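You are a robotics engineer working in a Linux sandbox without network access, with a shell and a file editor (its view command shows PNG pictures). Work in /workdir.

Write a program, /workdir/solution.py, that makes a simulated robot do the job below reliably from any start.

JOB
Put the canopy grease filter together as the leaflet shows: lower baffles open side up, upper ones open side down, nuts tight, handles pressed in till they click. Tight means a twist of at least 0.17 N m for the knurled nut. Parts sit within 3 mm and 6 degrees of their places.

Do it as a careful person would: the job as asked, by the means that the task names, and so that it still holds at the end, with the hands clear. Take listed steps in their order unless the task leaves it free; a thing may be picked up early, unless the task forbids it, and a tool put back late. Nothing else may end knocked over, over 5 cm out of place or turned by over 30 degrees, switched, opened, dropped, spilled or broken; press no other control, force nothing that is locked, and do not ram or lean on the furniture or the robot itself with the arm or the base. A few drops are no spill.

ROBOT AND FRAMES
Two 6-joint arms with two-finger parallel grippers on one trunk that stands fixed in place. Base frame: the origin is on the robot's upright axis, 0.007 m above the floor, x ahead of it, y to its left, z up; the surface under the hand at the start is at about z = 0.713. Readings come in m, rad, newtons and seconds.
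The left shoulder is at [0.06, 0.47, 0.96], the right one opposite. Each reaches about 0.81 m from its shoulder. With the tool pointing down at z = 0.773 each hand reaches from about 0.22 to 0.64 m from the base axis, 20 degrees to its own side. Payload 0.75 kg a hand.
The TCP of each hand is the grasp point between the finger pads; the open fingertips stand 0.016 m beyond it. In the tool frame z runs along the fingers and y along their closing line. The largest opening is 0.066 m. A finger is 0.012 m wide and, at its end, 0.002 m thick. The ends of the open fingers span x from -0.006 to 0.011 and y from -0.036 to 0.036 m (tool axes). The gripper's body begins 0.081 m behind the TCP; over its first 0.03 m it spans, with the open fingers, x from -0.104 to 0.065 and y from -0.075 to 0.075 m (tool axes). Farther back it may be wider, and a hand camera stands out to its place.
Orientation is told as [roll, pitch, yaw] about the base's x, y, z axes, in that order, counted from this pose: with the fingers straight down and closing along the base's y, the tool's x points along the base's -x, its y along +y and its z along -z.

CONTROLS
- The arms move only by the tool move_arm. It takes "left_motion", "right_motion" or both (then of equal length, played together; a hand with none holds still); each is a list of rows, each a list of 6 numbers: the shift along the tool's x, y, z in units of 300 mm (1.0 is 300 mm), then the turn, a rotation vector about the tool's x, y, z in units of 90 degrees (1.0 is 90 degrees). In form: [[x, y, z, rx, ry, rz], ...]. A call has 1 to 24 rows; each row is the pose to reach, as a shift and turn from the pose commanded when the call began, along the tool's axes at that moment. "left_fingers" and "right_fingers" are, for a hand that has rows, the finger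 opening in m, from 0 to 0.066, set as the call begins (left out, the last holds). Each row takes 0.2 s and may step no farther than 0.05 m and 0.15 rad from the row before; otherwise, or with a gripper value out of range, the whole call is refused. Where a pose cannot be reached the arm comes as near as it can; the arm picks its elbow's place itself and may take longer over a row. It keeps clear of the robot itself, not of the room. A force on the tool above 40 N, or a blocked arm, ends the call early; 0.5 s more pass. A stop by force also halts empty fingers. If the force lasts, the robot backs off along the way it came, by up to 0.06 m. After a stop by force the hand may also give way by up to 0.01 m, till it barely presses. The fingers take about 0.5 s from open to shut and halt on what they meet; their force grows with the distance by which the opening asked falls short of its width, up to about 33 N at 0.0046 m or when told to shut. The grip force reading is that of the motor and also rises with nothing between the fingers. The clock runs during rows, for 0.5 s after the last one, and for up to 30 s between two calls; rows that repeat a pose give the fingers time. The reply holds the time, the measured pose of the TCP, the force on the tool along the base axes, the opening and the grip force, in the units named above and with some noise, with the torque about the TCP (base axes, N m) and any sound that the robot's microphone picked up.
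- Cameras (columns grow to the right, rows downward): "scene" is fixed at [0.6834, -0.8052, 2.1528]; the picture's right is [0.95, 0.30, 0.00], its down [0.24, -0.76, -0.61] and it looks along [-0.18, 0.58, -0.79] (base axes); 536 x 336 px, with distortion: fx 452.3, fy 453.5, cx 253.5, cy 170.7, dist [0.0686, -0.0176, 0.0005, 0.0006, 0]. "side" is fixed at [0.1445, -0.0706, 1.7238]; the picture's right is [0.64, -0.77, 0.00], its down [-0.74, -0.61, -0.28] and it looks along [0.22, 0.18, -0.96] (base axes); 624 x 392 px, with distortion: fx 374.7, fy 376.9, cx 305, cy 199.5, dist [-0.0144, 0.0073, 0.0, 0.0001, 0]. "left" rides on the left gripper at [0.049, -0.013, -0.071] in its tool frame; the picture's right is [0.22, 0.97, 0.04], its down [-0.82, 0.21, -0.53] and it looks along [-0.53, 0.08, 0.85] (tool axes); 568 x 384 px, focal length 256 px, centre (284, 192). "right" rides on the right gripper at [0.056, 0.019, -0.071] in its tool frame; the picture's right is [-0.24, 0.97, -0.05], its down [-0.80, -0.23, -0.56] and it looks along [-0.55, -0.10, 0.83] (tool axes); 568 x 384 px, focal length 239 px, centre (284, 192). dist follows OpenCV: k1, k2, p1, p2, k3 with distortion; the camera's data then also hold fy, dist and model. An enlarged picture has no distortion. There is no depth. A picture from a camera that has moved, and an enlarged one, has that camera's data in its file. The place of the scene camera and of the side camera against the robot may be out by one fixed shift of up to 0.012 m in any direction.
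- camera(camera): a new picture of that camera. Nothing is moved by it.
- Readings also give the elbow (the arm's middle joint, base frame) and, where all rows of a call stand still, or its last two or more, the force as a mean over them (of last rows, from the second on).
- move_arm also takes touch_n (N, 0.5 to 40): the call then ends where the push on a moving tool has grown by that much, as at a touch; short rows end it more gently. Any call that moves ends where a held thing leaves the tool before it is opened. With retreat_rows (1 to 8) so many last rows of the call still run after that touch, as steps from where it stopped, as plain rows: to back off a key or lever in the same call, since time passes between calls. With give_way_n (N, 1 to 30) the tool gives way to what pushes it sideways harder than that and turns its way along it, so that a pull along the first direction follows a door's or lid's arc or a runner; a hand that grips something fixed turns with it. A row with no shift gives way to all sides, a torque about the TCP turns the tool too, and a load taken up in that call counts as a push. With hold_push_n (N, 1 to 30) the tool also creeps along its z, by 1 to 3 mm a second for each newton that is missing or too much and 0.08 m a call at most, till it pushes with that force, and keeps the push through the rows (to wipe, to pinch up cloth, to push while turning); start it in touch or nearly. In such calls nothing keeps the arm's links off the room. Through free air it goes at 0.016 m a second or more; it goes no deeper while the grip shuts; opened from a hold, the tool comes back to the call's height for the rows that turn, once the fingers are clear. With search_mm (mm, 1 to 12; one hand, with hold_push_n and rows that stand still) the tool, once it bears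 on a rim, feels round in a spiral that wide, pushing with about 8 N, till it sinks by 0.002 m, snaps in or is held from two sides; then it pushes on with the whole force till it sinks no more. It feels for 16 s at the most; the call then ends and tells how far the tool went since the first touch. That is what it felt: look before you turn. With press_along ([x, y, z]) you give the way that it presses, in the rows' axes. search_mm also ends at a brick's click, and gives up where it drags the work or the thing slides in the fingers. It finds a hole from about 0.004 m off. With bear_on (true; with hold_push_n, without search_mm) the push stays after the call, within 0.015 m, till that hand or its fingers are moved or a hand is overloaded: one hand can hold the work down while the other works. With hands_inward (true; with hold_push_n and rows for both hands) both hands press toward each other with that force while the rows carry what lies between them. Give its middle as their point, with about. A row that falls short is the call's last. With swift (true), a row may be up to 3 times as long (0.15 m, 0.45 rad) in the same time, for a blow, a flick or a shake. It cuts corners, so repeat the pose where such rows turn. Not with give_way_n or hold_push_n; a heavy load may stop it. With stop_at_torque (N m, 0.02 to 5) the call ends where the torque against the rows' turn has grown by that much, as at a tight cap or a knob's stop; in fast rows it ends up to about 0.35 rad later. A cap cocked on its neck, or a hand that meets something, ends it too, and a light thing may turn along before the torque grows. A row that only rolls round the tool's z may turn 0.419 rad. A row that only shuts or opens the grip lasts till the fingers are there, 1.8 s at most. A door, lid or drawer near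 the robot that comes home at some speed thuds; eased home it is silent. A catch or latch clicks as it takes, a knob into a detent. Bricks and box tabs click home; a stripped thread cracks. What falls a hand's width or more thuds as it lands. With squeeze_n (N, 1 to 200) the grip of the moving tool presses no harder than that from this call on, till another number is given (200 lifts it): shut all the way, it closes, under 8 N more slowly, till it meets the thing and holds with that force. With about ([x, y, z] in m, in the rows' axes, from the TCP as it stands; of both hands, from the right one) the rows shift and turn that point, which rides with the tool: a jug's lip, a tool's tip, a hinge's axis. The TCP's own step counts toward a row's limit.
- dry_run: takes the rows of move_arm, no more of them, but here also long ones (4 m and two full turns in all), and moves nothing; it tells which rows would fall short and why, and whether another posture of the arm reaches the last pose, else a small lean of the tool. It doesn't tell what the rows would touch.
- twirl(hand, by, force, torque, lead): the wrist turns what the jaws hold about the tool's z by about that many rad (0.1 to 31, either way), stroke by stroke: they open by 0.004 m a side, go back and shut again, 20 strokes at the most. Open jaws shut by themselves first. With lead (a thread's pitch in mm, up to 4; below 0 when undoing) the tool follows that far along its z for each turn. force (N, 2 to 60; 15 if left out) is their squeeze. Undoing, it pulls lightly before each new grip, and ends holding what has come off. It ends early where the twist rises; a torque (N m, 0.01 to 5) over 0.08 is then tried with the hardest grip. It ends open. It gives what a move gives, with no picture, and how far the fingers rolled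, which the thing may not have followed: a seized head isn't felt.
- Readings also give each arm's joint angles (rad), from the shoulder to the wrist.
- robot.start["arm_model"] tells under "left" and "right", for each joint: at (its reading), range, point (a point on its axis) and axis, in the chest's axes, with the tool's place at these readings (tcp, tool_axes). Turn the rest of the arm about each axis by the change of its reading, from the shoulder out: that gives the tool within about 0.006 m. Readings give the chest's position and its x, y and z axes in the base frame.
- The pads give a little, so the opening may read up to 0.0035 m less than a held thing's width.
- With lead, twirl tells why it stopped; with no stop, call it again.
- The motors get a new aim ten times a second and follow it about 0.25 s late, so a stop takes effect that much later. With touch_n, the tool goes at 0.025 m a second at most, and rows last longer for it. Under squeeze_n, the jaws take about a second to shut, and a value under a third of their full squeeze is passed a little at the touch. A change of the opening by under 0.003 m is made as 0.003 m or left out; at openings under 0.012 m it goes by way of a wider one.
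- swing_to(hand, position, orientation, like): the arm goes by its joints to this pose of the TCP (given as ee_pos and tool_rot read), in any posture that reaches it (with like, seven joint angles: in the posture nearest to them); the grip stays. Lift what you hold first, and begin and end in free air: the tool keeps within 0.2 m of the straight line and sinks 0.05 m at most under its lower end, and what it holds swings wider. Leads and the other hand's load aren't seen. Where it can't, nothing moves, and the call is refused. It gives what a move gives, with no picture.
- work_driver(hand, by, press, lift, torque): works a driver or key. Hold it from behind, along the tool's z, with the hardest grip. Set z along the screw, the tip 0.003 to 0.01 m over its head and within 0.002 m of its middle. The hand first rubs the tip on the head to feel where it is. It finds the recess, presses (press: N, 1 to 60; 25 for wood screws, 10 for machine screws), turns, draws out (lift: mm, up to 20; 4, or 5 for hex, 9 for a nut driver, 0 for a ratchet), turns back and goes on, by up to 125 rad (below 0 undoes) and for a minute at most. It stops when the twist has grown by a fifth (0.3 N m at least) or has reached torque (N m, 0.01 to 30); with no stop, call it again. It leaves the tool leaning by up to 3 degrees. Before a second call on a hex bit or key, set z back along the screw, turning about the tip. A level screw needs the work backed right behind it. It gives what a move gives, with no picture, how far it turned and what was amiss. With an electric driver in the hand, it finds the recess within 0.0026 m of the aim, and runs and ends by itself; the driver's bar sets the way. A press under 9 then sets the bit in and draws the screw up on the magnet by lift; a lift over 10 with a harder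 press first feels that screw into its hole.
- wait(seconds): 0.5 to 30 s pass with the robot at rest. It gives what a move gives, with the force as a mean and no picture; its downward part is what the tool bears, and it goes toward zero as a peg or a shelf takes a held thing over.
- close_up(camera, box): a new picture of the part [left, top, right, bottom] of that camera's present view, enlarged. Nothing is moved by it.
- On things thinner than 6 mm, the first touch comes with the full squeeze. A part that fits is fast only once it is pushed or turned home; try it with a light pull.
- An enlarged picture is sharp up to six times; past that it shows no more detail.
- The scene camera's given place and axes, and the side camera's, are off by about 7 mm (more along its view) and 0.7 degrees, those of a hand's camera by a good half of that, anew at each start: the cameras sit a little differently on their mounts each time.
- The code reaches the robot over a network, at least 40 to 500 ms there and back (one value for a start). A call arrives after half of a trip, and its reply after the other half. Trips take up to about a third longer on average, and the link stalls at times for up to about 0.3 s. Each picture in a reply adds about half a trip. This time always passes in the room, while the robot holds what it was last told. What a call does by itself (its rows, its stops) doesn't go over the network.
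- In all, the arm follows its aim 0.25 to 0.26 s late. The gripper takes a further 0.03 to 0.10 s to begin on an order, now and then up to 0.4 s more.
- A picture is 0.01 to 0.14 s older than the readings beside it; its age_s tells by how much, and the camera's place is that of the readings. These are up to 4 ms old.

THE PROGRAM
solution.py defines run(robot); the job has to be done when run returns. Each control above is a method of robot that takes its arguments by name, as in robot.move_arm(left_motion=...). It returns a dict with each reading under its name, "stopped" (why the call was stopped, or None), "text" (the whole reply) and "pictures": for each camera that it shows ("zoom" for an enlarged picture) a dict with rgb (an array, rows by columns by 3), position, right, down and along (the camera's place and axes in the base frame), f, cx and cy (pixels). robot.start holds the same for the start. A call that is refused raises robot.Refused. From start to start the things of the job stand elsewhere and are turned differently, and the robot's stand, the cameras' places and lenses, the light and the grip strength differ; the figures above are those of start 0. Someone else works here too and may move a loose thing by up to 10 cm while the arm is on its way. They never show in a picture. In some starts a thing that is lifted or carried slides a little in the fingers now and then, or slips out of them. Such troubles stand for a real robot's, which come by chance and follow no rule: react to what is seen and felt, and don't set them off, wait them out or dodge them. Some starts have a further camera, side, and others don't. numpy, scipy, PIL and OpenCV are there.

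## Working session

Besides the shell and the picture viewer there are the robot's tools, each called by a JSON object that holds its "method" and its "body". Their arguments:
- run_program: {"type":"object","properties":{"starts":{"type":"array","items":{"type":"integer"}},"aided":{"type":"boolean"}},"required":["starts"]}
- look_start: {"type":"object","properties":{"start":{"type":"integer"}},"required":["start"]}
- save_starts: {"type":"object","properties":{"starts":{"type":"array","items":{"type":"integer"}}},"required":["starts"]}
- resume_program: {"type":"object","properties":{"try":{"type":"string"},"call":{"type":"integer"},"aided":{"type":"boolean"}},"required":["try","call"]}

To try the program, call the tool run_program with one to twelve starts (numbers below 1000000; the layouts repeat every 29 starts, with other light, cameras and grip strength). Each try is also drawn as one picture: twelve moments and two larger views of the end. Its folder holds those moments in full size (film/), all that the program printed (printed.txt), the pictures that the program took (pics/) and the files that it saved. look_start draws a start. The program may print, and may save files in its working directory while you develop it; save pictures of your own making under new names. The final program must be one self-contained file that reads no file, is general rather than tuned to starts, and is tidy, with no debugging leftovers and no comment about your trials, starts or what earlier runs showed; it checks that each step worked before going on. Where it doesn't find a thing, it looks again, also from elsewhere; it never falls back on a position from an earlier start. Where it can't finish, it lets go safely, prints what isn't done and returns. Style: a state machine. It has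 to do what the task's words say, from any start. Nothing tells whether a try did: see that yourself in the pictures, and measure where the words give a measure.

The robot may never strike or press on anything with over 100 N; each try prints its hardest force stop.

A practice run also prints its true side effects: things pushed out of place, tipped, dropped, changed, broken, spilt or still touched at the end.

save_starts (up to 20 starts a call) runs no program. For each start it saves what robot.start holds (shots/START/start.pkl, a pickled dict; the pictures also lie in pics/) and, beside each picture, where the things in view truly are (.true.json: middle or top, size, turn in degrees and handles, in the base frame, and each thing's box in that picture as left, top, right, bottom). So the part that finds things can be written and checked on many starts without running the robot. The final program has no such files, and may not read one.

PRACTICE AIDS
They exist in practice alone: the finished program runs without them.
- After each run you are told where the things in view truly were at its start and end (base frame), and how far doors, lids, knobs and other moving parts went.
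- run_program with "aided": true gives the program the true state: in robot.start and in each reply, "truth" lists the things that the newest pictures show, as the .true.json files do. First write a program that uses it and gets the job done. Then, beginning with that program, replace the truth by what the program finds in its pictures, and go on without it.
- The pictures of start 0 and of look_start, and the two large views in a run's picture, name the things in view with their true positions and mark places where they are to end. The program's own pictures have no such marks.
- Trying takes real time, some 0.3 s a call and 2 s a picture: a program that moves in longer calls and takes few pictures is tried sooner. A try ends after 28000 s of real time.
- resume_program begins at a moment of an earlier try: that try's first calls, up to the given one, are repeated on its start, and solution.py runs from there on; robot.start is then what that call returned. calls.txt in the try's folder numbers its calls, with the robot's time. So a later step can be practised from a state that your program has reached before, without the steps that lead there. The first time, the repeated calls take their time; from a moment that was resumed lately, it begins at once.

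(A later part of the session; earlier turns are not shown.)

```bash
cd /workdir && cat src/6*.py src/70*.py
```

```text
# ---------------------------------------------------------------------------
# The arms. Poses are those of the true tool: the joint readings corrected by
# offsets that are found from pictures at the start.
# ---------------------------------------------------------------------------

UPPER_ARM, ELBOW_SET, FOREARM, HAND = np.hypot(0.3, 0.06), np.arctan2(0.06, 0.3), 0.3, 0.1997
FLANGE = np.array([[0, 0, 1.0], [0, 1, 0], [-1, 0, 0]])
DOWN = np.diag([-1.0, 1.0, -1.0])
TIP = np.array([3.5, 0, 16]) * MM
JOINT_LOW = np.array([-2.0, -1.2, 0.36, -2.0, 0.15, -2.98])
JOINT_HIGH = np.array([2.0, 1.2, 2.9, 2.0, 2.15, 2.98])
WIDE_OPEN = 66 * MM


class Trouble(Exception):
    """A step did not work; the state machine decides how to go on."""


def hand_points():
    """Points on the surface of the shut hand, and for each the way it goes as the fingers open."""
    points = []
    for z in (16, 13, 9, 4, -2, -9, -17, -26, -37, -50, -65):
        x0, x1, inner, outer = (np.interp(-z, -np.array(FINGER)[:, 0], column) for column in np.array(FINGER).T[1:])
        section = [(x, outer) for x in np.linspace(x0, x1, 3 if z > 5 else 5)] + [(x0, inner), (x1, inner)] * (z < 10)
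        points += [(x, side * y, z, side) for x, y in section for side in SIDES]
    points += [(x, y, -81, 0) for x in (-45, -20, 5, 30) for y in (-75, -50, 50, 75)]
    points += [(x, y, z, 0) for y in (-25, 0, 25) for x, z in ((-60, -81), (-82, -83), (-104, -85), (-125, -135))]
    points += [(x, y, z, 0) for y in (-35, 0, 35) for x, z in ((40, -72), (68, -60), (75, -90))]
    points += [(x, side * y, z, 0) for side in SIDES for x in (-45, 32) for y, z in ((75, -111), (50, -215))]
    points = np.array(points)
    return points[:, :3] * MM, np.outer(points[:, 3], [0, 0.5, 0])


HULL, HULL_OPENING = hand_points()


class Arm:
    def __init__(self, robot, name):
        self.robot, self.name = robot, name
        self.shoulder = np.array([0.06, 0.47 if name == "left" else -0.47, 0.96])
        self.offsets, self.sounds = np.zeros(6), []
        self.load = self.grasp = None
        self.read(robot.start)
        self.rebase()
        self.lens = View(robot.start["pictures"][name])
        self.lens.pose = self.told_mount = self.mount = inv(self.pose) @ self.lens.pose
        self.masks = {}

    def forward(self, joints):
        waist, shoulder, elbow, a, b, c = np.transpose(joints)
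        rotation = rot_z(waist) @ rot_y(shoulder + elbow - np.pi / 2)
        wrist = (self.shoulder + UPPER_ARM * (rot_z(waist) @ rot_y(shoulder + ELBOW_SET))[..., 2]
                 + FOREARM * rotation[..., 0])
        rotation = rotation @ rot_x(a) @ rot_y(b) @ rot_x(c) @ FLANGE
        return pose(wrist + HAND * rotation[..., 2], rotation)

    def inverse(self, places):
        """Joint angles for one pose or many; beyond reach the arm is stretched toward it."""
        wrist = places[..., :3, 3] - HAND * places[..., :3, 2] - self.shoulder
        waist = np.arctan2(wrist[..., 1], wrist[..., 0])
        span = np.clip(norm(wrist), 0.05, UPPER_ARM + FOREARM - 1e-9)
        shoulder = (np.arctan2(norm(wrist[..., :2]), wrist[..., 2]) - ELBOW_SET
                    - np.arccos((UPPER_ARM ** 2 + span ** 2 - FOREARM ** 2) / (2 * UPPER_ARM * span)))
        elbow = ELBOW_SET + np.arccos((span ** 2 - UPPER_ARM ** 2 - FOREARM ** 2) / (2 * UPPER_ARM * FOREARM))
        m = (rot_z(waist) @ rot_y(shoulder + elbow - np.pi / 2)).swapaxes(-1, -2) @ places[..., :3, :3] @ FLANGE.T
        return np.stack([waist, shoulder, elbow, np.arctan2(m[..., 1, 0], -m[..., 2, 0]),
                         np.arccos(np.clip(m[..., 0, 0], -1, 1)), np.arctan2(m[..., 0, 1], m[..., 0, 2])], -1)

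    def leeway(self, places):
        """How far (rad) the joint nearest to its limit stays from it; below zero out of reach."""
        joints = self.inverse(places)
        return np.minimum(joints - JOINT_LOW, JOINT_HIGH - joints).min(-1)

    def jacobian(self, joints):
        here = self.forward(joints)
        return np.array([step_between(here, self.forward(joints + 1e-4 * axis)) for axis in np.eye(6)]).T / 1e-4

    def read(self, reply):
        rotation = Rotation.from_euler("xyz", reply[self.name + "_tool_rot"]).as_matrix() @ DOWN
        self.note(pose(reply[self.name + "_ee_pos"], rotation))
        self.opening = reply[self.name + "_grip_width"]
        self.push, self.twist = reply[self.name + "_ft_force"][2], reply[self.name + "_wrist_torque"][2]
        self.sounds += [str(reply["heard"])] if reply.get("heard") else []
        self.reply = reply  #dev

    def note(self, told):
        self.readings = self.inverse(told)
        if self.load:
            self.load.move_to(self.pose @ inv(self.grasp))

    @property
    def joints(self):
        return self.readings + self.offsets

    @property
    def pose(self):
        return self.forward(self.joints)

    @property
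    def tip(self):
        return apply(self.pose, TIP)

    def line(self, start, end, pace):
        """Joint angles row by row: the tool goes straight, turns as its joints allow, and keeps a load level."""
        first, last = self.forward(start), self.forward(end)
        points = apply(inv(self.grasp), self.load.shape.corners) if self.load else [TIP]
        count = int(norm(apply(last, points) - apply(first, points)).max() / pace) + 1
        for _ in range(3):
            share = np.linspace(0, 1, count + 1)[:, None]
            even = start + share * (end - start)
            rotations = self.forward(even)[:, :3, :3]
            if self.load:
                up = unit(first[2, :3] + share * (last[2, :3] - first[2, :3]))
                rotations = turn(cross((rotations @ up[..., None])[..., 0], UP)) @ rotations
            path = self.inverse(pose(first[:3, 3] + share * (last[:3, 3] - first[:3, 3]), rotations))
            path = np.clip(even + wrap(path - even), np.minimum(JOINT_LOW, start), np.maximum(JOINT_HIGH, start))
            steepest = norm(turn_vector(rotations[1:] @ rotations[:-1].swapaxes(1, 2))).max() / 0.13
            if steepest < 1:
                break
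            count = int(count * steepest) + 1
        return list(path[1:])

    def path(self, targets, pace=0.04):
        path = [self.sought + self.offsets]
        for target in targets:
            path += self.line(path[-1], np.clip(self.inverse(target), JOINT_LOW, JOINT_HIGH), pace)
        return path

    def slack(self, joints):
        """How far each joint sags, and how far to either side of that friction holds it."""
        reach = norm((self.forward(joints)[:3, 3] - self.shoulder)[:2])
        return np.array([[0, 64 * reach - 16, 0, 0, 0, 0], [2.5, 3 + 33 * reach, 5, 2.5, 2.5, 3]]) / 1000

    def aim(self, joints):
        """The pose to command so that the joints come to rest at these angles."""
        sag, play = self.slack(joints)
        return self.forward(joints - self.offsets - sag + self.trend * play)

    def rebase(self):
        """Takes note that the commanded pose is the measured one, as it is after a stop."""
        sag, play = self.slack(self.joints)
        self.sought, self.trend = self.readings, np.clip(sag / play, -1, 1)

    def send(self, steps, **options):
        """Makes one call; tells whether the torque ended it."""
        rows = (np.array(steps) / np.repeat([0.3, np.pi / 2], 3)).tolist()
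        reply = self.robot.move_arm(**{self.name + "_motion": rows}, **options)
        self.read(reply)
        if reply["stopped"]:
            self.rebase()
            if "left the tool" in reply["stopped"]:
                self.load = None
            if "torque grew" not in reply["stopped"]:
                raise Trouble(f"the {self.name} arm {reply['stopped']}")
        return bool(reply["stopped"])

    def move(self, *targets, pace=0.04, rest=0, fingers=None, **options):
        """Goes through the poses in straight lines, by so many metres a row."""
        path = self.path(targets, pace)
        path += path[-1:] * rest
        aims = [self.aim(path[0])]
        for before, joints in zip(path, path[1:]):
            self.trend = np.clip(self.trend + (joints - before) / 0.0015, -1, 1)
            step = step_between(aims[-1], self.aim(joints))
            count = int(max(norm(step[:3]) / 0.049, norm(step[3:]) / 0.148)) + 1
            aims += [stepped(aims[-1], step * (k + 1) / count) for k in range(count)]
        if fingers is not None:
            options[self.name + "_fingers"] = float(np.clip(fingers, 0, WIDE_OPEN))
        for k in range(0, len(aims) - 1, 24):
            self.send([step_between(np.eye(4), inv(aims[k]) @ aim) for aim in aims[k + 1:k + 25]], **options)
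        self.sought = path[-1] - self.offsets

    def roll(self, angle, **options):
        """Turns the tool about its own axis; tells whether the torque ended that."""
        self.sought = self.sought + angle * np.eye(6)[5]
        return self.send(np.linspace(0, angle * np.eye(6)[5], int(abs(angle) / 0.4) + 2)[1:], **options)

    def rise(self, height, way=UP, **options):
        target = shifted(self.pose, height * way)
        self.move(target, pace=0.01, rest=1, **options)
        self.settle(target, (8, 5), tries=3)

    def miss(self, target, points):
        """By how much the worst of some points of the tool is off: sideways, and in height."""
        error = apply(self.pose, points) - apply(target, points)
        return np.array([norm(error[:, :2]).max(), abs(error[:, 2].mean())])

    def settle(self, target, within, points=(TIP,), tries=8):
        """Corrects till the points are within so many mm of their places, sideways and in height."""
        for attempt in range(tries):
            DEV['settle'] = (attempt, self.miss(target, points) / MM)  #dev
            if (self.miss(target, points) < np.multiply(within, MM) * (1 + 0.1 * attempt)).all():
                return True
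            self.sought = self.sought + (0.6 if attempt else 0.85) * (self.readings - self.sought)
            self.move(target, rest=1)
        return False

    def unmasked(self, view, opening):
        """The pixels of one of this hand's views that the fingers leave free."""
        key = (round(opening / MM), view.focal, *view.centre, self.mount.round(3).tobytes())
        if key not in self.masks:
            grid = np.stack(np.meshgrid(*[np.arange(1.5, n, 4) for n in view.size]), -1)
            rays = np.c_[((grid - view.centre) / view.focal).reshape(-1, 2), np.ones(grid.size // 2)]
            hidden = finger_shape(opening, FINGER).hides(apply(self.mount, 0.3 * rays), self.mount[:3, 3])
            hidden = cv2.resize(np.float32(hidden.reshape(grid.shape[:2])), tuple(view.size))
            self.masks = dict([*self.masks.items()][-10:])
            self.masks[key] = cv2.erode(np.uint8(hidden < 0.2), np.ones((5, 5), np.uint8))
        return self.masks[key]

    def look(self, point=None, zoom=1.0):
        """A new picture from this hand's camera, enlarged round a point."""
        middle = self.lens.size / 2 if point is None else self.lens.project(
            apply(self.told_mount @ inv(self.pose @ self.mount), point))
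        view = close_up(self.robot, self.name, self.lens.size, middle, zoom)
        self.note(view.pose @ inv(self.told_mount))
        view.pose, view.free = self.pose @ self.mount, self.unmasked(view, self.opening)
        view.arm, view.readings = self, self.readings
        return view

    def find_mount(self):
        """Finds where the camera sits from its picture of the open fingers; tells whether that worked."""
        views = [self.look(), self.look(self.tip, 2.0)]
        fingers = [Body("fingers", np.eye(4), finger_shape(self.opening, FINGER[:2]))]
        for view in views:
            view.pose, view.free = self.told_mount, np.ones_like(view.free)
        share, _ = locate(views, fingers, Unknown(views, spread(6, 0.35)), tries=6000, keep=3)
        if share < 0.66:
            print(self.name, "mount", share)  #dev
            return False
        self.mount = views[0].pose
        self.lens.free = self.unmasked(self.lens, WIDE_OPEN)
        return True


def close_up(robot, camera, size, middle, zoom):
    half = size / zoom / 2
    middle = np.clip(middle, half, size - half)
    corners = [int(round(x)) for x in (*(middle - half), *(middle + half))]
    return View(robot.close_up(camera=camera, box=corners)["pictures"]["zoom"])


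class Calibration:
    """Kalman filter over the frame's pose, both arms' joint offsets and their cameras' mounts."""

    def __init__(self, arms, frame):
        self.arms, self.frame = arms, frame
        joints = np.diag((np.array([0.7, 0.7, 0.7, 2.5, 1.5, 3.0]) * DEG) ** 2)
        self.covariance = block_diag(spread([15, 15, 10], [0.02, 0.02, 2]), *[joints, spread(0.3, 0.3)] * 2)

    def take_in(self, view):
        """Learns from one hand camera's view of the frame, if that shows it well."""
        arm = view.arm
        tool = arm.forward(view.readings + arm.offsets)
        view.pose = tool @ arm.mount
        first = 6 + 12 * self.arms.index(arm)
        slopes = np.zeros((6, 30))
        slopes[:, :6] = -lever(tool[:3, 3] - self.frame.pose[:3, 3])
        slopes[:, first:first + 6] = arm.jacobian(view.readings + arm.offsets)
        slopes[:, first + 6:first + 12] = np.kron(np.eye(2), tool[:3, :3]) @ lever(-TIP)
        unknown = Unknown(view, slopes @ self.covariance @ slopes.T + spread(0.6, 0.2), tool[:3, 3])
        share, count = locate([view], [self.frame], unknown)
        if share < .65: print(arm.name, "cal", round(share, 2), count, unknown.total / SC)  #dev
        if share < 0.55 or count < 200:
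            return False
        gain = self.covariance @ slopes.T @ np.linalg.inv(unknown.prior)
        self.covariance = self.covariance - gain @ (unknown.prior - unknown.covariance) @ gain.T
        steps = (gain @ unknown.total).reshape(5, 6)
        self.frame.pose = stepped(self.frame.pose, steps[0])
        for arm, offsets, mount in zip(self.arms, steps[1::2], steps[2::2]):
            arm.offsets = arm.offsets + offsets
            arm.mount = stepped(pose(TIP), mount) @ pose(-TIP) @ arm.mount
        return True


# ---------------------------------------------------------------------------
# Looking round with the hand cameras.
# ---------------------------------------------------------------------------

WORK_LOW, WORK_HIGH, ROUGH_LEVEL = np.array([0.15, -0.47]), np.array([0.8, 0.72]), 0.72


def grid(low, high, level, spacing):
    x, y = np.meshgrid(*[np.arange(a + spacing / 2, b, spacing) for a, b in zip(low, high)])
    return np.c_[x.ravel(), y.ravel(), np.full(x.size, level)]


class Surveyor:
    def __init__(self, robot):
        self.robot = robot
        self.left, self.right = self.arms = Arm(robot, "left"), Arm(robot, "right")
        self.table = Table(Body("frame", pose([0.4, 0.1, ROUGH_LEVEL])))
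        self.views = []
        DEV['bodies'] = lambda: self.table.bodies  #dev

    def park(self, arm):
        place = pose(arm.shoulder + [0.26, 0, 0.04], DOWN)
        if norm(step_between(arm.pose, place)[:3]) > 0.03:
            arm.move(*self.route(arm, place))

    def route(self, arm, place):
        """Poses that lead up, over everything and down to this one, with the load kept low."""
        table, load = self.table, [arm.load, *arm.load.riders] if arm.load else []
        skin = np.concatenate([[TIP], *(apply(inv(arm.pose), part.skin) for part in load)])
        highest = max(body.corners[:, 2].max() for body in table.bodies if body not in load)
        options = []
        for attempt in range(-3 if load else 0, 40):
            height = highest + 15 * MM + 11 * MM * min(attempt, 0)
            start, end = (raised(p, max(0, height - apply(p, skin)[:, 2].min())) for p in (arm.pose, place))
            middle = arm.forward(np.array(arm.path([start, end])[len(arm.path([start])):]))
            detour = RANDOM.normal(size=3) * (0.02 + 0.002 * attempt)
            via = [shifted(middle[len(middle) * k // 3], [*detour[:2], abs(detour[2]) / 2]) for k in (1, 2) if attempt > 0]
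            if load and arm.load.kind == "nut" and table.fitted and attempt <= 0:
                corners = table.way_round(start[:3, 3], end[:3, 3])
                via = [pose([*corner[:2], start[2, 3]], middle[len(middle) * (k + 1) // (len(corners) + 1), :3, :3])
                       for k, corner in enumerate(corners)]
            places = arm.forward(np.array(arm.path([start, *via, end], 0.015)[len(arm.path([start], 0.015)) - 1:]))
            points = carried(places, skin)
            room = np.minimum(table.distance(points, load), points[..., 2] - table.level).min(1)
            room = np.minimum(room, table.clearance(places, arm.opening, load))
            options.append((room.min(), [start, *via, end, place]))
            if room.min() > (13 * MM if attempt < 0 else min(10 * MM, room[0] - MM, room[-1] - MM)):
                return options[-1][1]
        print('route', round(max(o[0] for o in options) / MM), room[[0, -1]] / MM)  #dev
        return max(options, key=lambda option: option[0])[1]

    def look_at(self, points, weights=1.0, arms=None, roll=None, lean=None, heights=(0.11, 0.22)):
        """Takes a picture from the safe pose that shows the points best."""
        options, count = [], 900
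        for arm in arms or self.arms:
            places = np.tile(np.eye(4), (count, 1, 1))
            spots = RANDOM.choice(points, count, p=None if np.isscalar(weights) else weights / weights.sum())
            places[:, :3, 3] = spots + RANDOM.uniform(-0.17, 0.17, (count, 3))
            places[:, 2, 3] = self.table.level + RANDOM.uniform(*heights, count)
            rolls = RANDOM.uniform(-2.8, 2.8, count) if roll is None else RANDOM.normal(roll, 0.15, count)
            scatter = RANDOM.normal(size=(count, 3)) * [0.22, 0.22, 0]
            outward = np.angle((places[:, :3, 3] - arm.shoulder) @ [1, 1j, 0])
            places[:, :3, :3] = (Rotation.from_rotvec(np.outer(outward, UP))
                                 * Rotation.from_rotvec(scatter + (0 if lean is None else lean))
                                 * Rotation.from_rotvec(np.outer(rolls, UP))).as_matrix() @ DOWN
            safe = arm.leeway(places) > 0.1
            safe[safe] = self.table.room(carried(places[safe], HULL + WIDE_OPEN * HULL_OPENING)).min(1) > 0.03
            if not safe.any():
                continue
            places, cameras = places[safe], places[safe] @ arm.mount
            seen = arm.lens.shows(arm.lens.project(apply(arm.told_mount, carried(np.linalg.inv(cameras), points))), 10)
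            worth = (seen * weights * sharpness(cameras[:, None], arm.lens.focal, points)).sum(1)
            worth *= 1 - 0.05 * np.abs(arm.inverse(places) - arm.joints).max(1) - 0.6 * (lean is not None) * norm(scatter[safe])
            options.append((worth.max(), arm, places[worth.argmax()]))
        if not options:
            raise Trouble("no hand can see that place")
        _, arm, place = max(options, key=lambda option: option[0])
        self.travel(arm, place, fingers=WIDE_OPEN)
        return arm.look()

    def travel(self, arm, place, **options):
        self.park(self.right if arm is self.left else self.left)
        arm.move(*self.route(arm, place), rest=1, **options)

    def find_frame(self):
        """Finds the frame roughly, in the scene camera's picture or else in a hand camera's."""
        for arm in self.arms[::-1]:
            self.park(arm)
        frame, scene = self.table.frame, View(self.robot.start["pictures"]["scene"])
        for attempt in range(10):
            spot = frame.pose[:3, 3] + RANDOM.normal(size=3) * [0.03, 0.1, 0] * (attempt > 0)
            if attempt % 3:
                view = self.look_at(grid(spot[:2] - 0.15, spot[:2] + 0.15, ROUGH_LEVEL, 0.06), heights=(0.18, 0.26))
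            else:
                zoom = norm(spot - scene.pose[:3, 3]) / scene.focal / (1.7 * MM)
                view = close_up(self.robot, "scene", scene.size, scene.project(spot), max(zoom, 1))
            for place in Evidence([view], WORK_LOW, WORK_HIGH, ROUGH_LEVEL).matches(Body("frame", pose(ROUGH_LEVEL * UP)), 4):
                body = Body("frame", place)
                share, count = locate([view], [body], Unknown(body, spread(12, [2, 2, 3])))
                print("frame", attempt, round(share, 2), count)  #dev
                if share > 0.52 and count > 200:
                    frame.pose = pose(view.on_level(view.project(body.pose[:3, 3]), ROUGH_LEVEL),
                                      rot_z(wrap(heading(body.pose), np.pi)))
                    return
        raise Trouble("the frame is not in sight")

    def calibrate(self):
        """Finds each camera's mount and each arm's joint offsets from views of the frame."""
        frame, views = self.table.frame, []
        calibration = Calibration(self.arms, frame)
        rim = np.array([(x, y, 20) for x in (-90, 90) for y in (-130, -45, 45, 130)]) * MM
        postures = [(0, 0, 0), (-1, 0.3, -0.1), (-1.8, -0.2, -0.3), (-0.4, -0.3, -0.4), (0.8, 0.3, -0.3), (1.8, -0.2, 0)]
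        for arm in self.arms:
            mounted, good = False, 0
            for roll, *lean in postures * 3:
                view = self.look_at(apply(frame.pose, rim), arms=[arm], roll=roll, lean=np.r_[lean, 0], heights=(0.11, 0.17))
                if not mounted:
                    mounted = arm.find_mount()
                    view.free = arm.unmasked(view, arm.opening)
                if mounted and calibration.take_in(view):
                    views.append(view)
                    good += 1
                    if good == len(postures):
                        break
            if good < 4:
                raise Trouble(f"the {arm.name} hand's camera could not be calibrated")
        calibration = Calibration(self.arms, frame)
        for view in views:
            calibration.take_in(view)
        for view in views:
            view.pose = view.arm.forward(view.readings + view.arm.offsets) @ view.arm.mount
        self.table.level, self.views = frame.pose[2, 3], views
        print('offsets', self.left.offsets / DEG, self.right.offsets / DEG, frame.pose[:3, 3] / MM)  #dev

    def sweep(self, views, points, arms, most, times=1):
        """Adds views till the points have been seen well, or no more of them can be."""
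        for _ in range(most):
            cover = sum((sharpness(v.pose, v.focal, points) * v.shows(v.project(points), 8) for v in views),
                        np.zeros(len(points)))
            if (cover < times).mean() < 0.03:
                break
            views.append(self.look_at(points, np.exp(-1.5 * cover), arms))

    def survey(self):
        """Looks over the table till the whole kit is found."""
        table = self.table
        points = grid(WORK_LOW + 0.04, WORK_HIGH - [0.08, 0.04], table.level, 0.035)
        self.sweep(self.views, points[points[:, 1] < 0], [self.right], 7)
        self.sweep(self.views, points[points[:, 1] > 0], [self.left], 7)
        for attempt in range(6):
            table.find(self.views, WORK_LOW, WORK_HIGH)
            unsure = [baffle for baffle in table.of_kind("baffle") if not table.check_face(self.views, baffle)]
            if any(map(table.missing, KIT)):
                self.sweep(self.views, points[table.room(points) > 0], self.arms, 4, 2 + attempt)
            elif sum(baffle.upright for baffle in table.of_kind("baffle")) != 5:
                self.views += [self.look_at(baffle.core) for baffle in unsure or table.of_kind("baffle")]
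            else:
                break
        table.find_bounds(self.views)
```

```bash
cd /workdir && cat src/75*.py src/80*.py
```

```text
# ---------------------------------------------------------------------------
# Choosing grasps. A grasp is the pose of the tool in the axes of the part.
# ---------------------------------------------------------------------------

# For each kind, in mm: where along it the fingertips may go, and how far below its top.
GRIPS = {"baffle": ((0, -10, 10, -22, 22), (10, 5)), "comb": ((0,), (10, 6)), "strip": ((0, -10, 10, -20, 20), (7,)),
         "nut": ((0,), (9,)), "handle": ((0,), (10,)), "block": ((0, -15, 15), (8,))}
PITCHES = (0, -10, 10, -20, 20, -28, 28, -35, 35, -41, 41)
ROLLS = (0, -8, 8, -15, 15, -21, 21)


def face_up(part):
    """The axis of a part that is nearest to upright."""
    if part.kind == "nut" and abs(part.pose[2, 2]) < 0.7:
        return np.eye(3)[1]
    return np.round(levelled(part.pose[:3, :3])[2])


def width_in(part, grasp):
    """How far apart the fingers stay in this grasp."""
    if part.kind == "handle":
        return 10 * MM
    return (part.shape.high - part.shape.low)[np.abs(grasp[:3, 1]).argmax()]


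def grasps_for(part):
    """Grasps from above across the part's width, and what each costs."""
    offsets, depths = GRIPS[part.kind]
    up = face_up(part)
    disc = part.kind == "nut" and up[2] != 0
    yaws = np.arange(0, 360, 15 if disc else 180)
    offset, depth, *angles = np.array(list(itertools.product(offsets, depths, yaws, PITCHES, ROLLS))).T
    yaw, pitch, roll = np.array(angles) * DEG
    cost = (offset / 15) ** 2 + 0.1 * (max(depths) - depth) + 2 * pitch ** 2 + 40 * roll ** 2
    axes = np.c_[[1, 0, 0], cross(up, np.eye(3)[0]), up]
    low, high = part.shape.bulk[0]
    _, width, height = np.abs((high - low) @ axes) / MM
    slant, skew = np.abs(np.sin([pitch, roll]))
    depth = np.minimum(depth + width / 2 * skew, height - 1 - 5 * slant - (width / 2 + 2) * skew)
    tips = np.c_[offset, 0 * offset, height / 2 - depth] * MM
    grasps = pose((low + high) / 2, axes) @ pose(tips, rot_z(yaw) @ rot_x(roll) @ rot_y(pitch) @ DOWN)
    holds = depth + 4 * slant - width / 2 * skew > 1.9
    grasps, cost = grasps[holds] @ pose(-TIP * [not disc, 1, 1]), cost[holds]
    if part.kind == "handle" and up[1] != 0:
        more = post_grasps(up)
        return np.r_[grasps, more], np.r_[cost, np.zeros(len(more))]
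    return grasps, cost


def post_grasps(up):
    """Grasps on the posts of a lying handle that lean over its bar, so that the hand can stand it up."""
    grasps = []
    for side, lean in itertools.product(SIDES, np.array([30, 33, 36, 39]) * DEG):
        along = -np.cos(lean) * up - np.sin(lean) * UP
        ahead = np.sin(lean) * up - np.cos(lean) * UP
        tip = np.array([side * PIN_X, 0, 12 - 16 * lean]) * MM - MM * up
        grasps.append(pose(tip, np.c_[ahead, cross(along, ahead), along]) @ pose(-TIP))
    return np.array(grasps)


def turned_seats(kind, seats):
    """Each seat in all the turns in which the part fits it."""
    turns = pose(rotation=rot_z(np.arange(0, 360, 45 if kind == "nut" else 180) * DEG))
    return np.concatenate([seat @ turns for seat in seats])


class Planner(Surveyor):
    def effort(self, arm, places, part, least=3 * MM, ignore=()):
        """What it costs to have the hand on a part at each of these poses; infinite where it can't be."""
        leeway = arm.leeway(places.reshape(-1, 4, 4)).reshape(places.shape[:-2])
        cost = np.where(leeway > 0.02, np.maximum(0, 1 - leeway / 0.25), np.inf)
        if least is not None and np.isfinite(cost).any():
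            width = arm.opening if arm.load else width_in(part, grasps_for(part)[0][0])
            room = self.table.clearance(places[np.isfinite(cost)], width, [*self.with_riders(part), *ignore])
            cost[np.isfinite(cost)] += np.where(room > least, 3 * np.maximum(0, 1 - room / (11 * MM)), np.inf)
        return cost

    def with_riders(self, part):
        """The part, and for the block the handles that stand in it."""
        return [part] + [handle for handle in self.table.of_kind("handle") if part.kind == "block"
                         and handle.upright and part.distance(handle.core).max() < 25 * MM]

    def can_turn(self, arm, seats):
        """Whether the hand can turn right round on nuts at each of these poses."""
        tools = pose(seats[:, None, :3, 3] + 19 * MM * UP, rot_z(np.arange(12) * np.pi / 6) @ DOWN)
        able = arm.leeway(tools.reshape(-1, 4, 4)).reshape(-1, 12).max(1) > 0.12
        able[able] = self.table.room(carried(tools[able], HULL + 0.035 * HULL_OPENING)).min((1, 2)) > 8 * MM
        return able

    def seat_efforts(self, arm, part, grasps, seats):
        """For each of the seats and each grasp, what it costs to bring the part there."""
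        table = self.table
        places = (table.frame.pose @ seats)[:, None] @ grasps
        if part.kind == "nut":
            centred = (grasps[:, 2, 2] < -np.cos(3.5 * DEG)) & (norm(carried(grasps, [TIP * UP])[:, 0, :2]) < 1.8 * MM)
            return np.where(self.can_turn(arm, table.frame.pose @ seats)[:, None] & centred, 0, np.inf)
        cost = np.full(places.shape[:2], np.inf)
        handiest = np.argsort(self.effort(arm, places, part, None), 0, "stable")[:max(2, 400 // len(grasps))]
        handiest = handiest, np.arange(len(grasps))
        cost[handiest] = self.effort(arm, places[handiest], part, MM, [b for b in table.fitted if b.kind == "strip"])
        return cost

    def best_grasp(self, part, seats=()):
        """The cost, arm and grasp to take a part with; one that doesn't reach a seat costs more."""
        grasps, cost = grasps_for(part)
        options = []
        for arm in self.arms:
            total = cost + self.effort(arm, part.pose @ grasps, part)
            usable = np.isfinite(total)
            if len(seats) and usable.any():
                total[usable] += np.minimum(self.seat_efforts(arm, part, grasps[usable], seats).min(0) + cost[usable], 7)
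            options.append((total.min(), arm, grasps[total.argmin()]))
        return min(options, key=lambda option: option[0])

    def best_spot(self, arm, seats=(), up=None):
        """Where to put the load down: close by, and so that a hand can take it on to a seat."""
        part = arm.load
        spots, room = self.table.free_spots(part, face_up(part) if up is None else up)
        cost = self.effort(arm, spots @ arm.grasp, part, None) if len(spots) else np.zeros(0)
        if not np.isfinite(cost).any():
            raise Trouble(f"there is no room to put the {part.kind} down")
        spots, room = spots[np.isfinite(cost)][:600], room[np.isfinite(cost)][:600]
        cost = self.effort(arm, spots @ arm.grasp, part) + 3 * norm(spots[:, :3, 3] - part.pose[:3, 3])
        cost += 2 * np.maximum(0, 1 - room / (18 * MM)) + 0.1 * np.abs(arm.inverse(spots @ arm.grasp) - arm.joints).max(1)
        if len(seats):
            grasps, onward = grasps_for(part)
            options = []
            for taker in self.arms:
                total = 2 * onward + self.seat_efforts(taker, part, grasps, seats).min(0)
                best = np.argsort(total)[:12]
                places = spots[:, None] @ grasps[best]
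                pick = (self.effort(taker, places, part, None) + total[best]).argmin(1)
                options.append(self.effort(taker, places[np.arange(len(spots)), pick], part) + total[best][pick])
            cost += np.minimum(np.min(options, 0), 10 + 30 * norm(spots[:, :3, 3] - self.table.frame.middle))
        if not np.isfinite(cost.min()):
            raise Trouble(f"there is no room to put the {part.kind} down")
        print('spot', len(spots), round(cost.min(), 2), spots[cost.argmin(), :2, 3])  #dev
        return spots[cost.argmin()]

    def best_pull(self, seats):
        """The arm, grasp on an upper baffle and shift that bring these studs in reach, and what is in the way."""
        table = self.table
        baffle = min((b for b in table.fitted if not b.upright), key=lambda b: norm(b.middle - table.frame.middle))
        grasps, cost = grasps_for(baffle)
        grasps, cost = grasps[cost < 0.6], cost[cost < 0.6]
        shifts = grid((-0.2, -0.25), (0.1, 0.25), 0, 0.01)
        for seat in table.frame.pose @ seats:
            shifts = shifts[np.any([self.can_turn(arm, pose(seat[:3, 3] + shifts + 0.015 * unit(seat[:3, 3] - arm.shoulder)))
                                    for arm in self.arms], 0)]
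        shifts = shifts[table.room(table.frame.corners + shifts[:, None]).min(1) > 0.02]
        if not len(shifts):
            raise Trouble("the studs can't be brought in reach")
        swept = np.linspace(0.1, 1, 10)[:, None, None] * shifts[:, None, None]
        struck = np.array([table.beside_frame(part.skin - swept).min((1, 2)) < np.minimum(8 * MM, table.beside_frame(part.skin).min())
                           for part in table.parts])
        total = np.array([self.effort(arm, pose(shifts)[:, None] @ baffle.pose @ grasps, baffle, None)
                          + self.effort(arm, baffle.pose @ grasps, baffle) + cost for arm in self.arms])
        total += (20 * norm(shifts) + 2 * struck.sum(0))[:, None]
        if not np.isfinite(total.min()):
            raise Trouble("no hand can pull the frame")
        arm, shift, grasp = np.unravel_index(total.argmin(), total.shape)
        return self.arms[arm], baffle, grasps[grasp], shifts[shift], list(itertools.compress(table.parts, struck[:, shift]))


# ---------------------------------------------------------------------------
# Handling one part: taking it and putting it down.
# ---------------------------------------------------------------------------

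class Handler(Planner):
    def confirm(self, part, view):
        """Refines where a part lies; tells whether it is there at all."""
        before, others = part.pose, self.table.near(part)
        flat = abs(part.corners[:, 2].min() - self.table.level) < 2 * MM and np.abs(part.pose[2, :3]).max() > 0.9995
        doubt = spread([2.5, 2.5, 0.6], [0.3, 0.3, 1.5]) if flat else spread([2, 2, 1], [2, 1, 2], part.pose[:3, :3])
        locate([tinted(view, part.kind)], [part], Unknown(part, doubt, part.middle), others, 500)
        share = likeness([view], part, others)
        print('confirm', part.kind, round(share, 2), step_between(before, part.pose) / SC)  #dev
        if share < 0.42:
            part.pose = before
        return share >= 0.42

    def grip(self, arm, part, grasp):
        width = width_in(part, grasp)
        self.travel(arm, raised(part.pose @ grasp, 45 * MM * abs((part.pose @ grasp)[2, 2]) ** 2), fingers=WIDE_OPEN)
        DEV['tag'] = 'pick'  #dev
        if not self.confirm(part, arm.look()):
            raise Trouble(f"the {part.kind} is not where it was")
        place = part.pose @ grasp
        room = self.table.clearance(place, width, self.with_riders(part))
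        gap = np.clip(room / 2, 1.5 * MM, min(6 * MM, (WIDE_OPEN - width) / 2))
        above = raised(place, part.top_near(apply(place, TIP)) - apply(place, TIP)[2] + 8 * MM)
        arm.move(above, pace=0.012, rest=1, fingers=width + 2 * gap)
        arm.settle(above, (min(gap / MM / 2, 1 if part.kind == "nut" else 2), 3))
        a = DEV['settle']  #dev
        arm.move(place, pace=0.006, rest=1)
        arm.settle(place, (1 if part.kind in ("nut", "handle") else 3, 1), tries=3)
        arm.move(rest=1, fingers=0)
        print('take', arm.name, part.kind, 'room', round(room / MM, 1), a, DEV['settle'], 'w', arm.opening / MM, arm.reply[arm.name + '_grip_force'], step_between(place, arm.pose) / SC)  #dev
        if not -4.5 * MM < arm.opening - width < 2.5 * MM:
            arm.move(rest=1, fingers=arm.opening + 2 * gap)
            raise Trouble(f"the {part.kind} is not between the fingers")
        across = place[:3, 1]
        arm.grasp = inv(shifted(part.pose, across * (across @ (arm.tip - apply(place, TIP))))) @ arm.pose

    def take(self, arm, part, grasp):
        self.grip(arm, part, grasp)
        part.riders = {rider: inv(part.pose) @ rider.pose for rider in self.with_riders(part)[1:]}
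        arm.load, arm.sounds = part, []
        arm.rise(25 * MM)
        self.check_load(arm, arm.look())

    def check_load(self, arm, view):
        """Finds how the part sits in the fingers: as before, unless the view clearly shows that it slid."""
        part, before, results = arm.load, arm.grasp, []
        for handicap, doubt in ((0, spread([1, 0.3, 0.4], [0.5, 0.4, 0.3], arm.pose[:3, :3])),
                                (0.06, spread([3, 0.4, 2.5], [3, 4, 1], arm.pose[:3, :3]))):
            part.pose = arm.pose @ inv(before)
            share, _ = locate([tinted(view, part.kind)], [part], Unknown(part, doubt, arm.tip), part.riders, 800)
            results.append((share - handicap, part.pose))
            if share > 0.85:
                break
        share, place = max(results, key=lambda result: result[0])
        part.move_to(place)
        arm.grasp = inv(place) @ arm.pose
        print('load', np.array([r[0] for r in results]), _, step_between(np.eye(4), before @ inv(arm.grasp)) / SC)  #dev
        if share < 0.35:
            raise Trouble(f"the {part.kind} does not show in the fingers")

    def let_go(self, arm):
        arm.load = None
        arm.move(rest=2, fingers=arm.opening + 10 * MM)
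        arm.rise(35 * MM, -arm.pose[:3, 2])

    def put_down(self, arm, spot):
        part = arm.load
        self.travel(arm, raised(spot @ arm.grasp, 14 * MM))
        DEV['tag'] = 'put'  #dev
        self.check_load(arm, arm.look())
        arm.settle(raised(spot @ arm.grasp, 12 * MM), (3, 2.5))
        arm.move(spot @ arm.grasp, pace=0.005, rest=1)
        arm.settle(spot @ arm.grasp, (5, 2), tries=1)
        part.move_to(pose([*part.pose[:2, 3], spot[2, 3]], spot[:3, :3]))
        self.let_go(arm)
```

```bash
cd /workdir && cat src/85*.py src/90*.py
```

```text
# ---------------------------------------------------------------------------
# Fitting one part into the frame.
# ---------------------------------------------------------------------------

FULL_ROLL = 2.8
TIGHT = 0.3


class Fitter(Handler):
    def check_frame(self, view, guide=None, doubt=spread([2.5, 2.5, 0.7], [0.2, 0.2, 0.9])):
        """Finds where the assembly stands as seen from this view, and most exactly the guide in it."""
        table = self.table
        unknown = Unknown(table.assembly, doubt)
        share, count = locate([view], table.assembly, unknown, table.parts, 500)
        fine = Unknown(table.assembly, spread(0.5, [0.1, 0.1, 0.2]))
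        fit([view], [guide or table.frame], [fine], table.bodies, (2, 1, 0.7))
        print('frame', round(share, 2), count, unknown.total / SC, fine.total / SC, np.array(agreement([view], [guide or table.frame], table.bodies)))  #dev
        if share < 0.42 or count < 60:
            raise Trouble("the frame is not where it was")

    def misfit(self, part, seat):
        """For each end of a part, how far it is from its seat, along the frame's axes."""
        ends = np.outer(SIDES, [part.shape.high[0], 0, 0])
        return apply(inv(self.table.frame.pose) @ part.pose, ends) - apply(seat, ends)

    def look_past(self, arm, place, targets):
        """Goes to the pose nearest to this one from which the load hides none of one of these groups of points."""
        shifts = grid((-0.13, -0.13), (0.13, 0.13), 0, 0.015)
        lens = copy.copy(arm.lens)
        lens.pose, lens.free = place @ arm.mount, arm.unmasked(arm.lens, arm.opening)
        back = arm.grasp @ inv(place)
        points = targets - shifts[:, None, None]
        seen = lens.shows(lens.project(points), 25)
        seen &= ~arm.load.shape.hides(apply(back, points.reshape(-1, 3)), apply(back, lens.pose[:3, 3])).reshape(seen.shape)
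        cost = (20 * (1 - seen.mean(2)) + 30 * norm(points - lens.pose[:3, 3]).mean(2)).min(1) + 20 * norm(shifts)
        cost += self.effort(arm, pose(shifts) @ place, arm.load, 8 * MM)
        cost[self.table.room(apply(inv(back), arm.load.shape.corners) + shifts[:, None]).min(1) < 10 * MM] = np.inf
        self.travel(arm, shifted(place, shifts[cost.argmin()] * np.isfinite(cost.min())))
        DEV['tag'] = 'past'  #dev
        return arm.look()

    def line_up(self, arm, seat, within, guide=None, doubt=spread([0.6, 0.6, 0.4], [0.1, 0.1, 0.25])):
        """Brings the load exactly to this pose in the frame."""
        frame = self.table.frame
        DEV['tag'] = 'over'  #dev
        view = arm.look()
        self.check_load(arm, view)
        self.check_frame(view, guide, doubt)
        arm.move(frame.pose @ seat @ arm.grasp, pace=0.006, rest=1)
        arm.settle(frame.pose @ seat @ arm.grasp, (within, 1.2), apply(inv(arm.pose), arm.load.core[[0, -1]]))

    def lower(self, arm, seat, *way):
        """Takes the load through these poses in the frame; tells how far over the seat its higher end stays."""
        arm.move(*self.table.frame.pose @ way @ arm.grasp, pace=0.003, rest=1)
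        print('lower', DEV['settle'], self.misfit(arm.load, seat).ravel() / MM, arm.push)  #dev
        DEV['tag'] = 'in'  #dev
        self.check_load(arm, arm.look())
        print('   in', self.misfit(arm.load, seat).ravel() / MM)  #dev
        return self.misfit(arm.load, seat)[:, 2].max()

    def lay_baffle(self, arm, seat, step):
        """Dips one end of the baffle between its guides, slides it to the wall and lowers the other."""
        part, frame = arm.load, self.table.frame
        half, low = part.shape.high[0], step.entry / 4
        slope = (step.entry + 7 * MM - low) / (2 * half)
        stages = [(5, step.entry + 5 * MM, slope), (5, low, slope), (-2, low, slope), (-3.5, low, 0), (0, step.release, 0)]
        ways = []
        for end in SIDES:
            hinge = pose([end * half, 0, apply(seat, part.shape.corners)[:, 2].min()])
            ways.append([hinge @ pose([-end * back * MM, 0, height], rot_y(end * tilt)) @ inv(hinge) @ seat
                         for back, height, tilt in stages])
        first, *rest = min(ways, key=lambda way: self.effort(arm, frame.pose @ way[2:3] @ arm.grasp, part, 0)[0])
        self.travel(arm, frame.pose @ raised(first, 8 * MM) @ arm.grasp)
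        for _ in range(4):
            self.line_up(arm, first, 1.3, doubt=spread([2.5, 2.5, 0.7], [0.2, 0.2, 0.9]))
            if self.lower(arm, seat, *rest) < step.release + 5 * MM:
                return
            arm.move(raised(arm.pose, step.entry), frame.pose @ raised(first, 8 * MM) @ arm.grasp, pace=0.008, rest=1)
        raise Trouble("the baffle does not go in")

    def thread_on(self, arm, seat, step):
        """Lowers a comb or strip over its two studs, or a handle's pins into their holes."""
        table, part = self.table, arm.load
        guide, span, level = table.frame, STUD_Y, step.entry
        if part.kind == "handle":
            strips = [body for body in table.fitted if body.kind == "strip"]
            guide, span, level = min(strips, key=lambda body: norm((table.fitted[body] - seat)[:3, 3])), PIN_X, 0
        marks = np.array([[(end * span + x, y, level / MM) for x in (-12, 12) for y in (-12, 0, 12)] for end in SIDES]) * MM
        probe = max(step.entry - 6 * MM, 0)
        stir = [raised(seat, probe) @ pose(0.9 * MM * np.array([np.sin(angle), np.cos(angle), 0]))
                for angle in np.arange(13) * np.pi / 3]
        for _ in range(5):
            table.set_frame(table.frame.pose)
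            above = table.frame.pose @ raised(seat, step.entry + 16 * MM) @ arm.grasp
            self.check_frame(self.look_past(arm, above, apply(table.frame.pose @ seat, marks)), guide)
            arm.move(*self.route(arm, table.frame.pose @ raised(seat, step.entry + 12 * MM) @ arm.grasp), rest=1)
            self.line_up(arm, raised(seat, step.entry + 2.5 * MM), 0.6, guide)
            if (self.lower(arm, seat, raised(seat, probe)) < step.entry - 2.5 * MM
                    or self.lower(arm, seat, *stir, raised(seat, probe)) < step.entry - 2.5 * MM):
                if probe < step.release or self.lower(arm, seat, raised(seat, step.release)) < step.release + 6 * MM:
                    return
            arm.rise(step.entry + 10 * MM - self.misfit(part, seat)[:, 2].min())
        raise Trouble(f"the {part.kind} does not go in")

    def start_nut(self, arm, seat, step):
        """Sets the nut on its stud and turns it till the thread has taken."""
        frame, nut = self.table.frame, arm.load

        def over(height):
            tool = pose(apply(frame.pose, seat[:3, 3]), DOWN)
            tool = tool @ pose(rotation=rot_z(-FULL_ROLL - arm.inverse(tool)[5]))
            return shifted(tool, height * UP - tool[:3, :3] @ inv(arm.grasp)[:3, 3])

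        self.travel(arm, over(step.entry + 24 * MM))
        for _ in range(4):
            DEV['tag'] = 'over'  #dev
            self.check_frame(arm.look())
            view = arm.look(apply(frame.pose, seat[:3, 3]) + 20 * MM * UP, 2.0)
            self.check_load(arm, view)
            self.check_frame(view, doubt=spread(0.4, 0.1))
            if not np.isfinite(self.seat_efforts(arm, nut, arm.grasp[None], seat[None]).min()):
                raise Trouble("the nut sits askew in the fingers")
            arm.move(over(step.entry + 2.5 * MM), pace=0.006, rest=1)
            arm.settle(over(step.entry + 2.5 * MM), (0.5, 1))
            a = DEV['settle']  #dev
            arm.move(over(step.entry - 4 * MM), pace=0.002, rest=2)
            before = nut.pose[2, 3]
            st(arm, ('on', a, apply(inv(frame.pose @ seat), nut.pose[:3, 3]) / MM))  #dev
            arm.roll(2 * FULL_ROLL)
            st(arm, ('sunk', (before - nut.pose[2, 3]) / MM))  #dev
            if before - nut.pose[2, 3] > 0.5 * MM:
                return
            arm.roll(-2 * FULL_ROLL - 0.1)
            arm.move(raised(arm.pose, 10 * MM), over(step.entry + 24 * MM), pace=0.005, rest=1)
        raise Trouble("the nut does not take the thread")

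    def regrip_nut(self, arm, nut):
        """Opens, turns back and takes the nut again, squarely; tells how high the nut stands in the frame."""
        arm.load = None
        arm.move(raised(arm.pose, MM), rest=1, fingers=34 * MM)
        arm.roll(-FULL_ROLL - arm.joints[5])
        DEV['tag'] = 'nut'  #dev
        nut.pose = pose(nut.pose[:3, 3])
        unknown = Unknown(nut, spread([1.2, 1.2, 0.8], 0.1))
        share, _ = locate([arm.look(nut.middle, 2.0)], [nut], unknown, tries=500)
        print('nut', round(share, 2), unknown.total[:3] / MM, apply(inv(self.table.frame.pose), nut.pose[:3, 3]) / MM)  #dev
        if share < 0.4:
            raise Trouble("the nut is not on its stud")
        place = pose(nut.pose[:3, 3] + (TIP[2] + 3.5 * MM) * UP, levelled(arm.pose[:3, :3]))
        arm.settle(place, (1, 1.2), tries=3)
        arm.move(rest=1, fingers=0)
        if abs(arm.opening - 22 * MM) > 2.5 * MM:
            raise Trouble("the nut is not between the fingers")
        return nut.pose[2, 3] - self.table.level

    def tighten(self, arm, nut, seat):
        """Runs the nut down stroke by stroke, then turns it in small steps till it is tight."""
        for _ in range(16):
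            height = self.regrip_nut(arm, nut)
            held = apply(inv(arm.pose), nut.pose[:3, 3])
            arm.roll(0.3)
            if abs(arm.twist) > 0.17 or arm.roll(2 * FULL_ROLL - 0.3, stop_at_torque=0.1):
                out = [arm.twist]  #dev
                for _ in range(min(10, int((FULL_ROLL + 0.1 - arm.joints[5]) / 0.035))):
                    arm.roll(0.035)
                    out.append(arm.twist)  #dev
                    if arm.twist > TIGHT:
                        print('tight', out, (height - seat[2, 3]) / MM)  #dev
                        if height > seat[2, 3] + 4 * MM:
                            raise Trouble("the nut binds before it is down")
                        return
                print('loose', out)  #dev
            nut.pose = pose([*apply(arm.pose, held)[:2], nut.pose[2, 3] - MM])
        raise Trouble("the nut does not come tight")

    def press(self, arm):
        """Presses down harder and harder till something snaps in; tells whether it did."""
        start = place = arm.pose
        while not any("snap" in sound or "click" in sound for sound in arm.sounds):
            if arm.push > 33 or start[2, 3] - place[2, 3] > 40 * MM:
                arm.move(start, pace=0.006)
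                return False
            place = shifted(place, (start - arm.pose)[:3, 3] * [0.7, 0.7, 0] - 2.5 * MM * UP)
            arm.move(place, pace=0.002, rest=1)
            st(arm, arm.sounds)  #dev
        arm.move(raised(start, -MM), pace=0.006)
        return True


# ---------------------------------------------------------------------------
# The job, as a state machine. Each state is a method that returns the next.
# ---------------------------------------------------------------------------

class Job(Fitter):
    def __init__(self, robot):
        super().__init__(robot)
        self.step = self.arm = self.part = self.seat = None

    def free_seats(self, step):
        return np.array([seat for seat in step.seats
                         if all(norm(seat[:3, 3] - taken[:3, 3]) > MM for taken in self.table.fitted.values())])

    @property
    def goals(self):
        """The poses in the frame at which a part of the present step may be let go."""
        return pose(self.step.release * UP) @ turned_seats(self.step.kind, self.free_seats(self.step))

    def prepare(self):
        self.find_frame()
        self.calibrate()
        self.survey()
        return self.choose

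    def choose(self):
        table = self.table
        table.set_frame(table.frame.pose)
        self.step = next((step for step in STEPS if len(self.free_seats(step))), None)
        if self.step is None:
            return None
        strays = [part for part in table.parts if table.beside_frame(part.core).min() < 0]
        if strays:
            self.part = min(strays, key=lambda part: part.kind != "block")
            return self.clear
        if self.step.kind == "nut" and not any(self.can_turn(arm, table.frame.pose @ self.goals).any() for arm in self.arms):
            return self.pull_frame
        return self.fetch

    def clear(self):
        part = self.part
        cost, arm, grasp = self.best_grasp(part)
        print('== clear', part.kind, cost)  #dev
        if not np.isfinite(cost):
            raise Trouble(f"the {part.kind} can't be taken out of the way")
        self.take(arm, part, grasp)
        self.put_down(arm, self.best_spot(arm))
        return self.choose

    def pull_frame(self):
        table = self.table
        arm, baffle, grasp, shift, in_the_way = self.best_pull(self.free_seats(self.step))
        print('== pull', arm.name, shift / MM, [p.kind for p in in_the_way])  #dev
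        if in_the_way:
            self.part = min(in_the_way, key=lambda part: part.kind != "block")
            return self.clear
        self.part = table.frame
        self.grip(arm, baffle, grasp)
        start = arm.pose
        arm.move(shifted(start, shift - MM * UP), pace=0.006, rest=1)
        table.set_frame(arm.pose @ inv(start) @ table.frame.pose)
        self.let_go(arm)
        self.check_frame(self.look_at(table.frame.skin, arms=[arm]), doubt=spread([3, 3, 0.7], [0.2, 0.2, 3]))
        return self.choose

    def fetch(self):
        step, goals = self.step, self.goals
        parts = [part for part in self.table.of_kind(step.kind) if step.kind != "baffle" or part.upright == (goals[0, 2, 2] > 0)]
        cost, self.arm, grasp, part = min(((*self.best_grasp(part, goals), part) for part in parts), key=lambda option: option[0])
        print('== fetch', step.name, round(cost, 2), self.arm.name, part.middle[:2], apply(grasp, TIP) / MM, grasp[:3, 2])  #dev
        if not np.isfinite(cost):
            raise Trouble(f"no {step.kind} can be taken")
        self.part = part
        self.take(self.arm, part, grasp)
        return self.bring

    def bring(self):
        arm, step, goals = self.arm, self.step, self.goals
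        places = self.table.frame.pose @ goals
        cost = self.seat_efforts(arm, arm.load, arm.grasp[None], goals)[:, 0]
        cost += 0.1 * np.abs(arm.inverse(places @ arm.grasp) - arm.joints).max(1)
        cost += 3 * norm(places[:, :3, 3] - arm.tip) if step.kind == "nut" else -0.5 * norm(places[:, :3, 3] - arm.shoulder)
        if not np.isfinite(cost.min()):
            self.put_down(arm, self.best_spot(arm, goals))
            return self.choose
        self.seat = raised(goals[cost.argmin()], -step.release)
        {"baffle": self.lay_baffle, "nut": self.start_nut}.get(step.kind, self.thread_on)(arm, self.seat, step)
        return self.fasten

    def fasten(self):
        arm, part, table = self.arm, self.part, self.table
        if part.kind == "nut":
            self.tighten(arm, part, self.seat)
        if part.kind == "handle" and not self.press(arm):
            raise Trouble("the handle does not click")
        self.let_go(arm)
        table.parts.remove(part)
        table.fitted[part] = self.seat
        return self.choose

    def recover(self):
        return None
```

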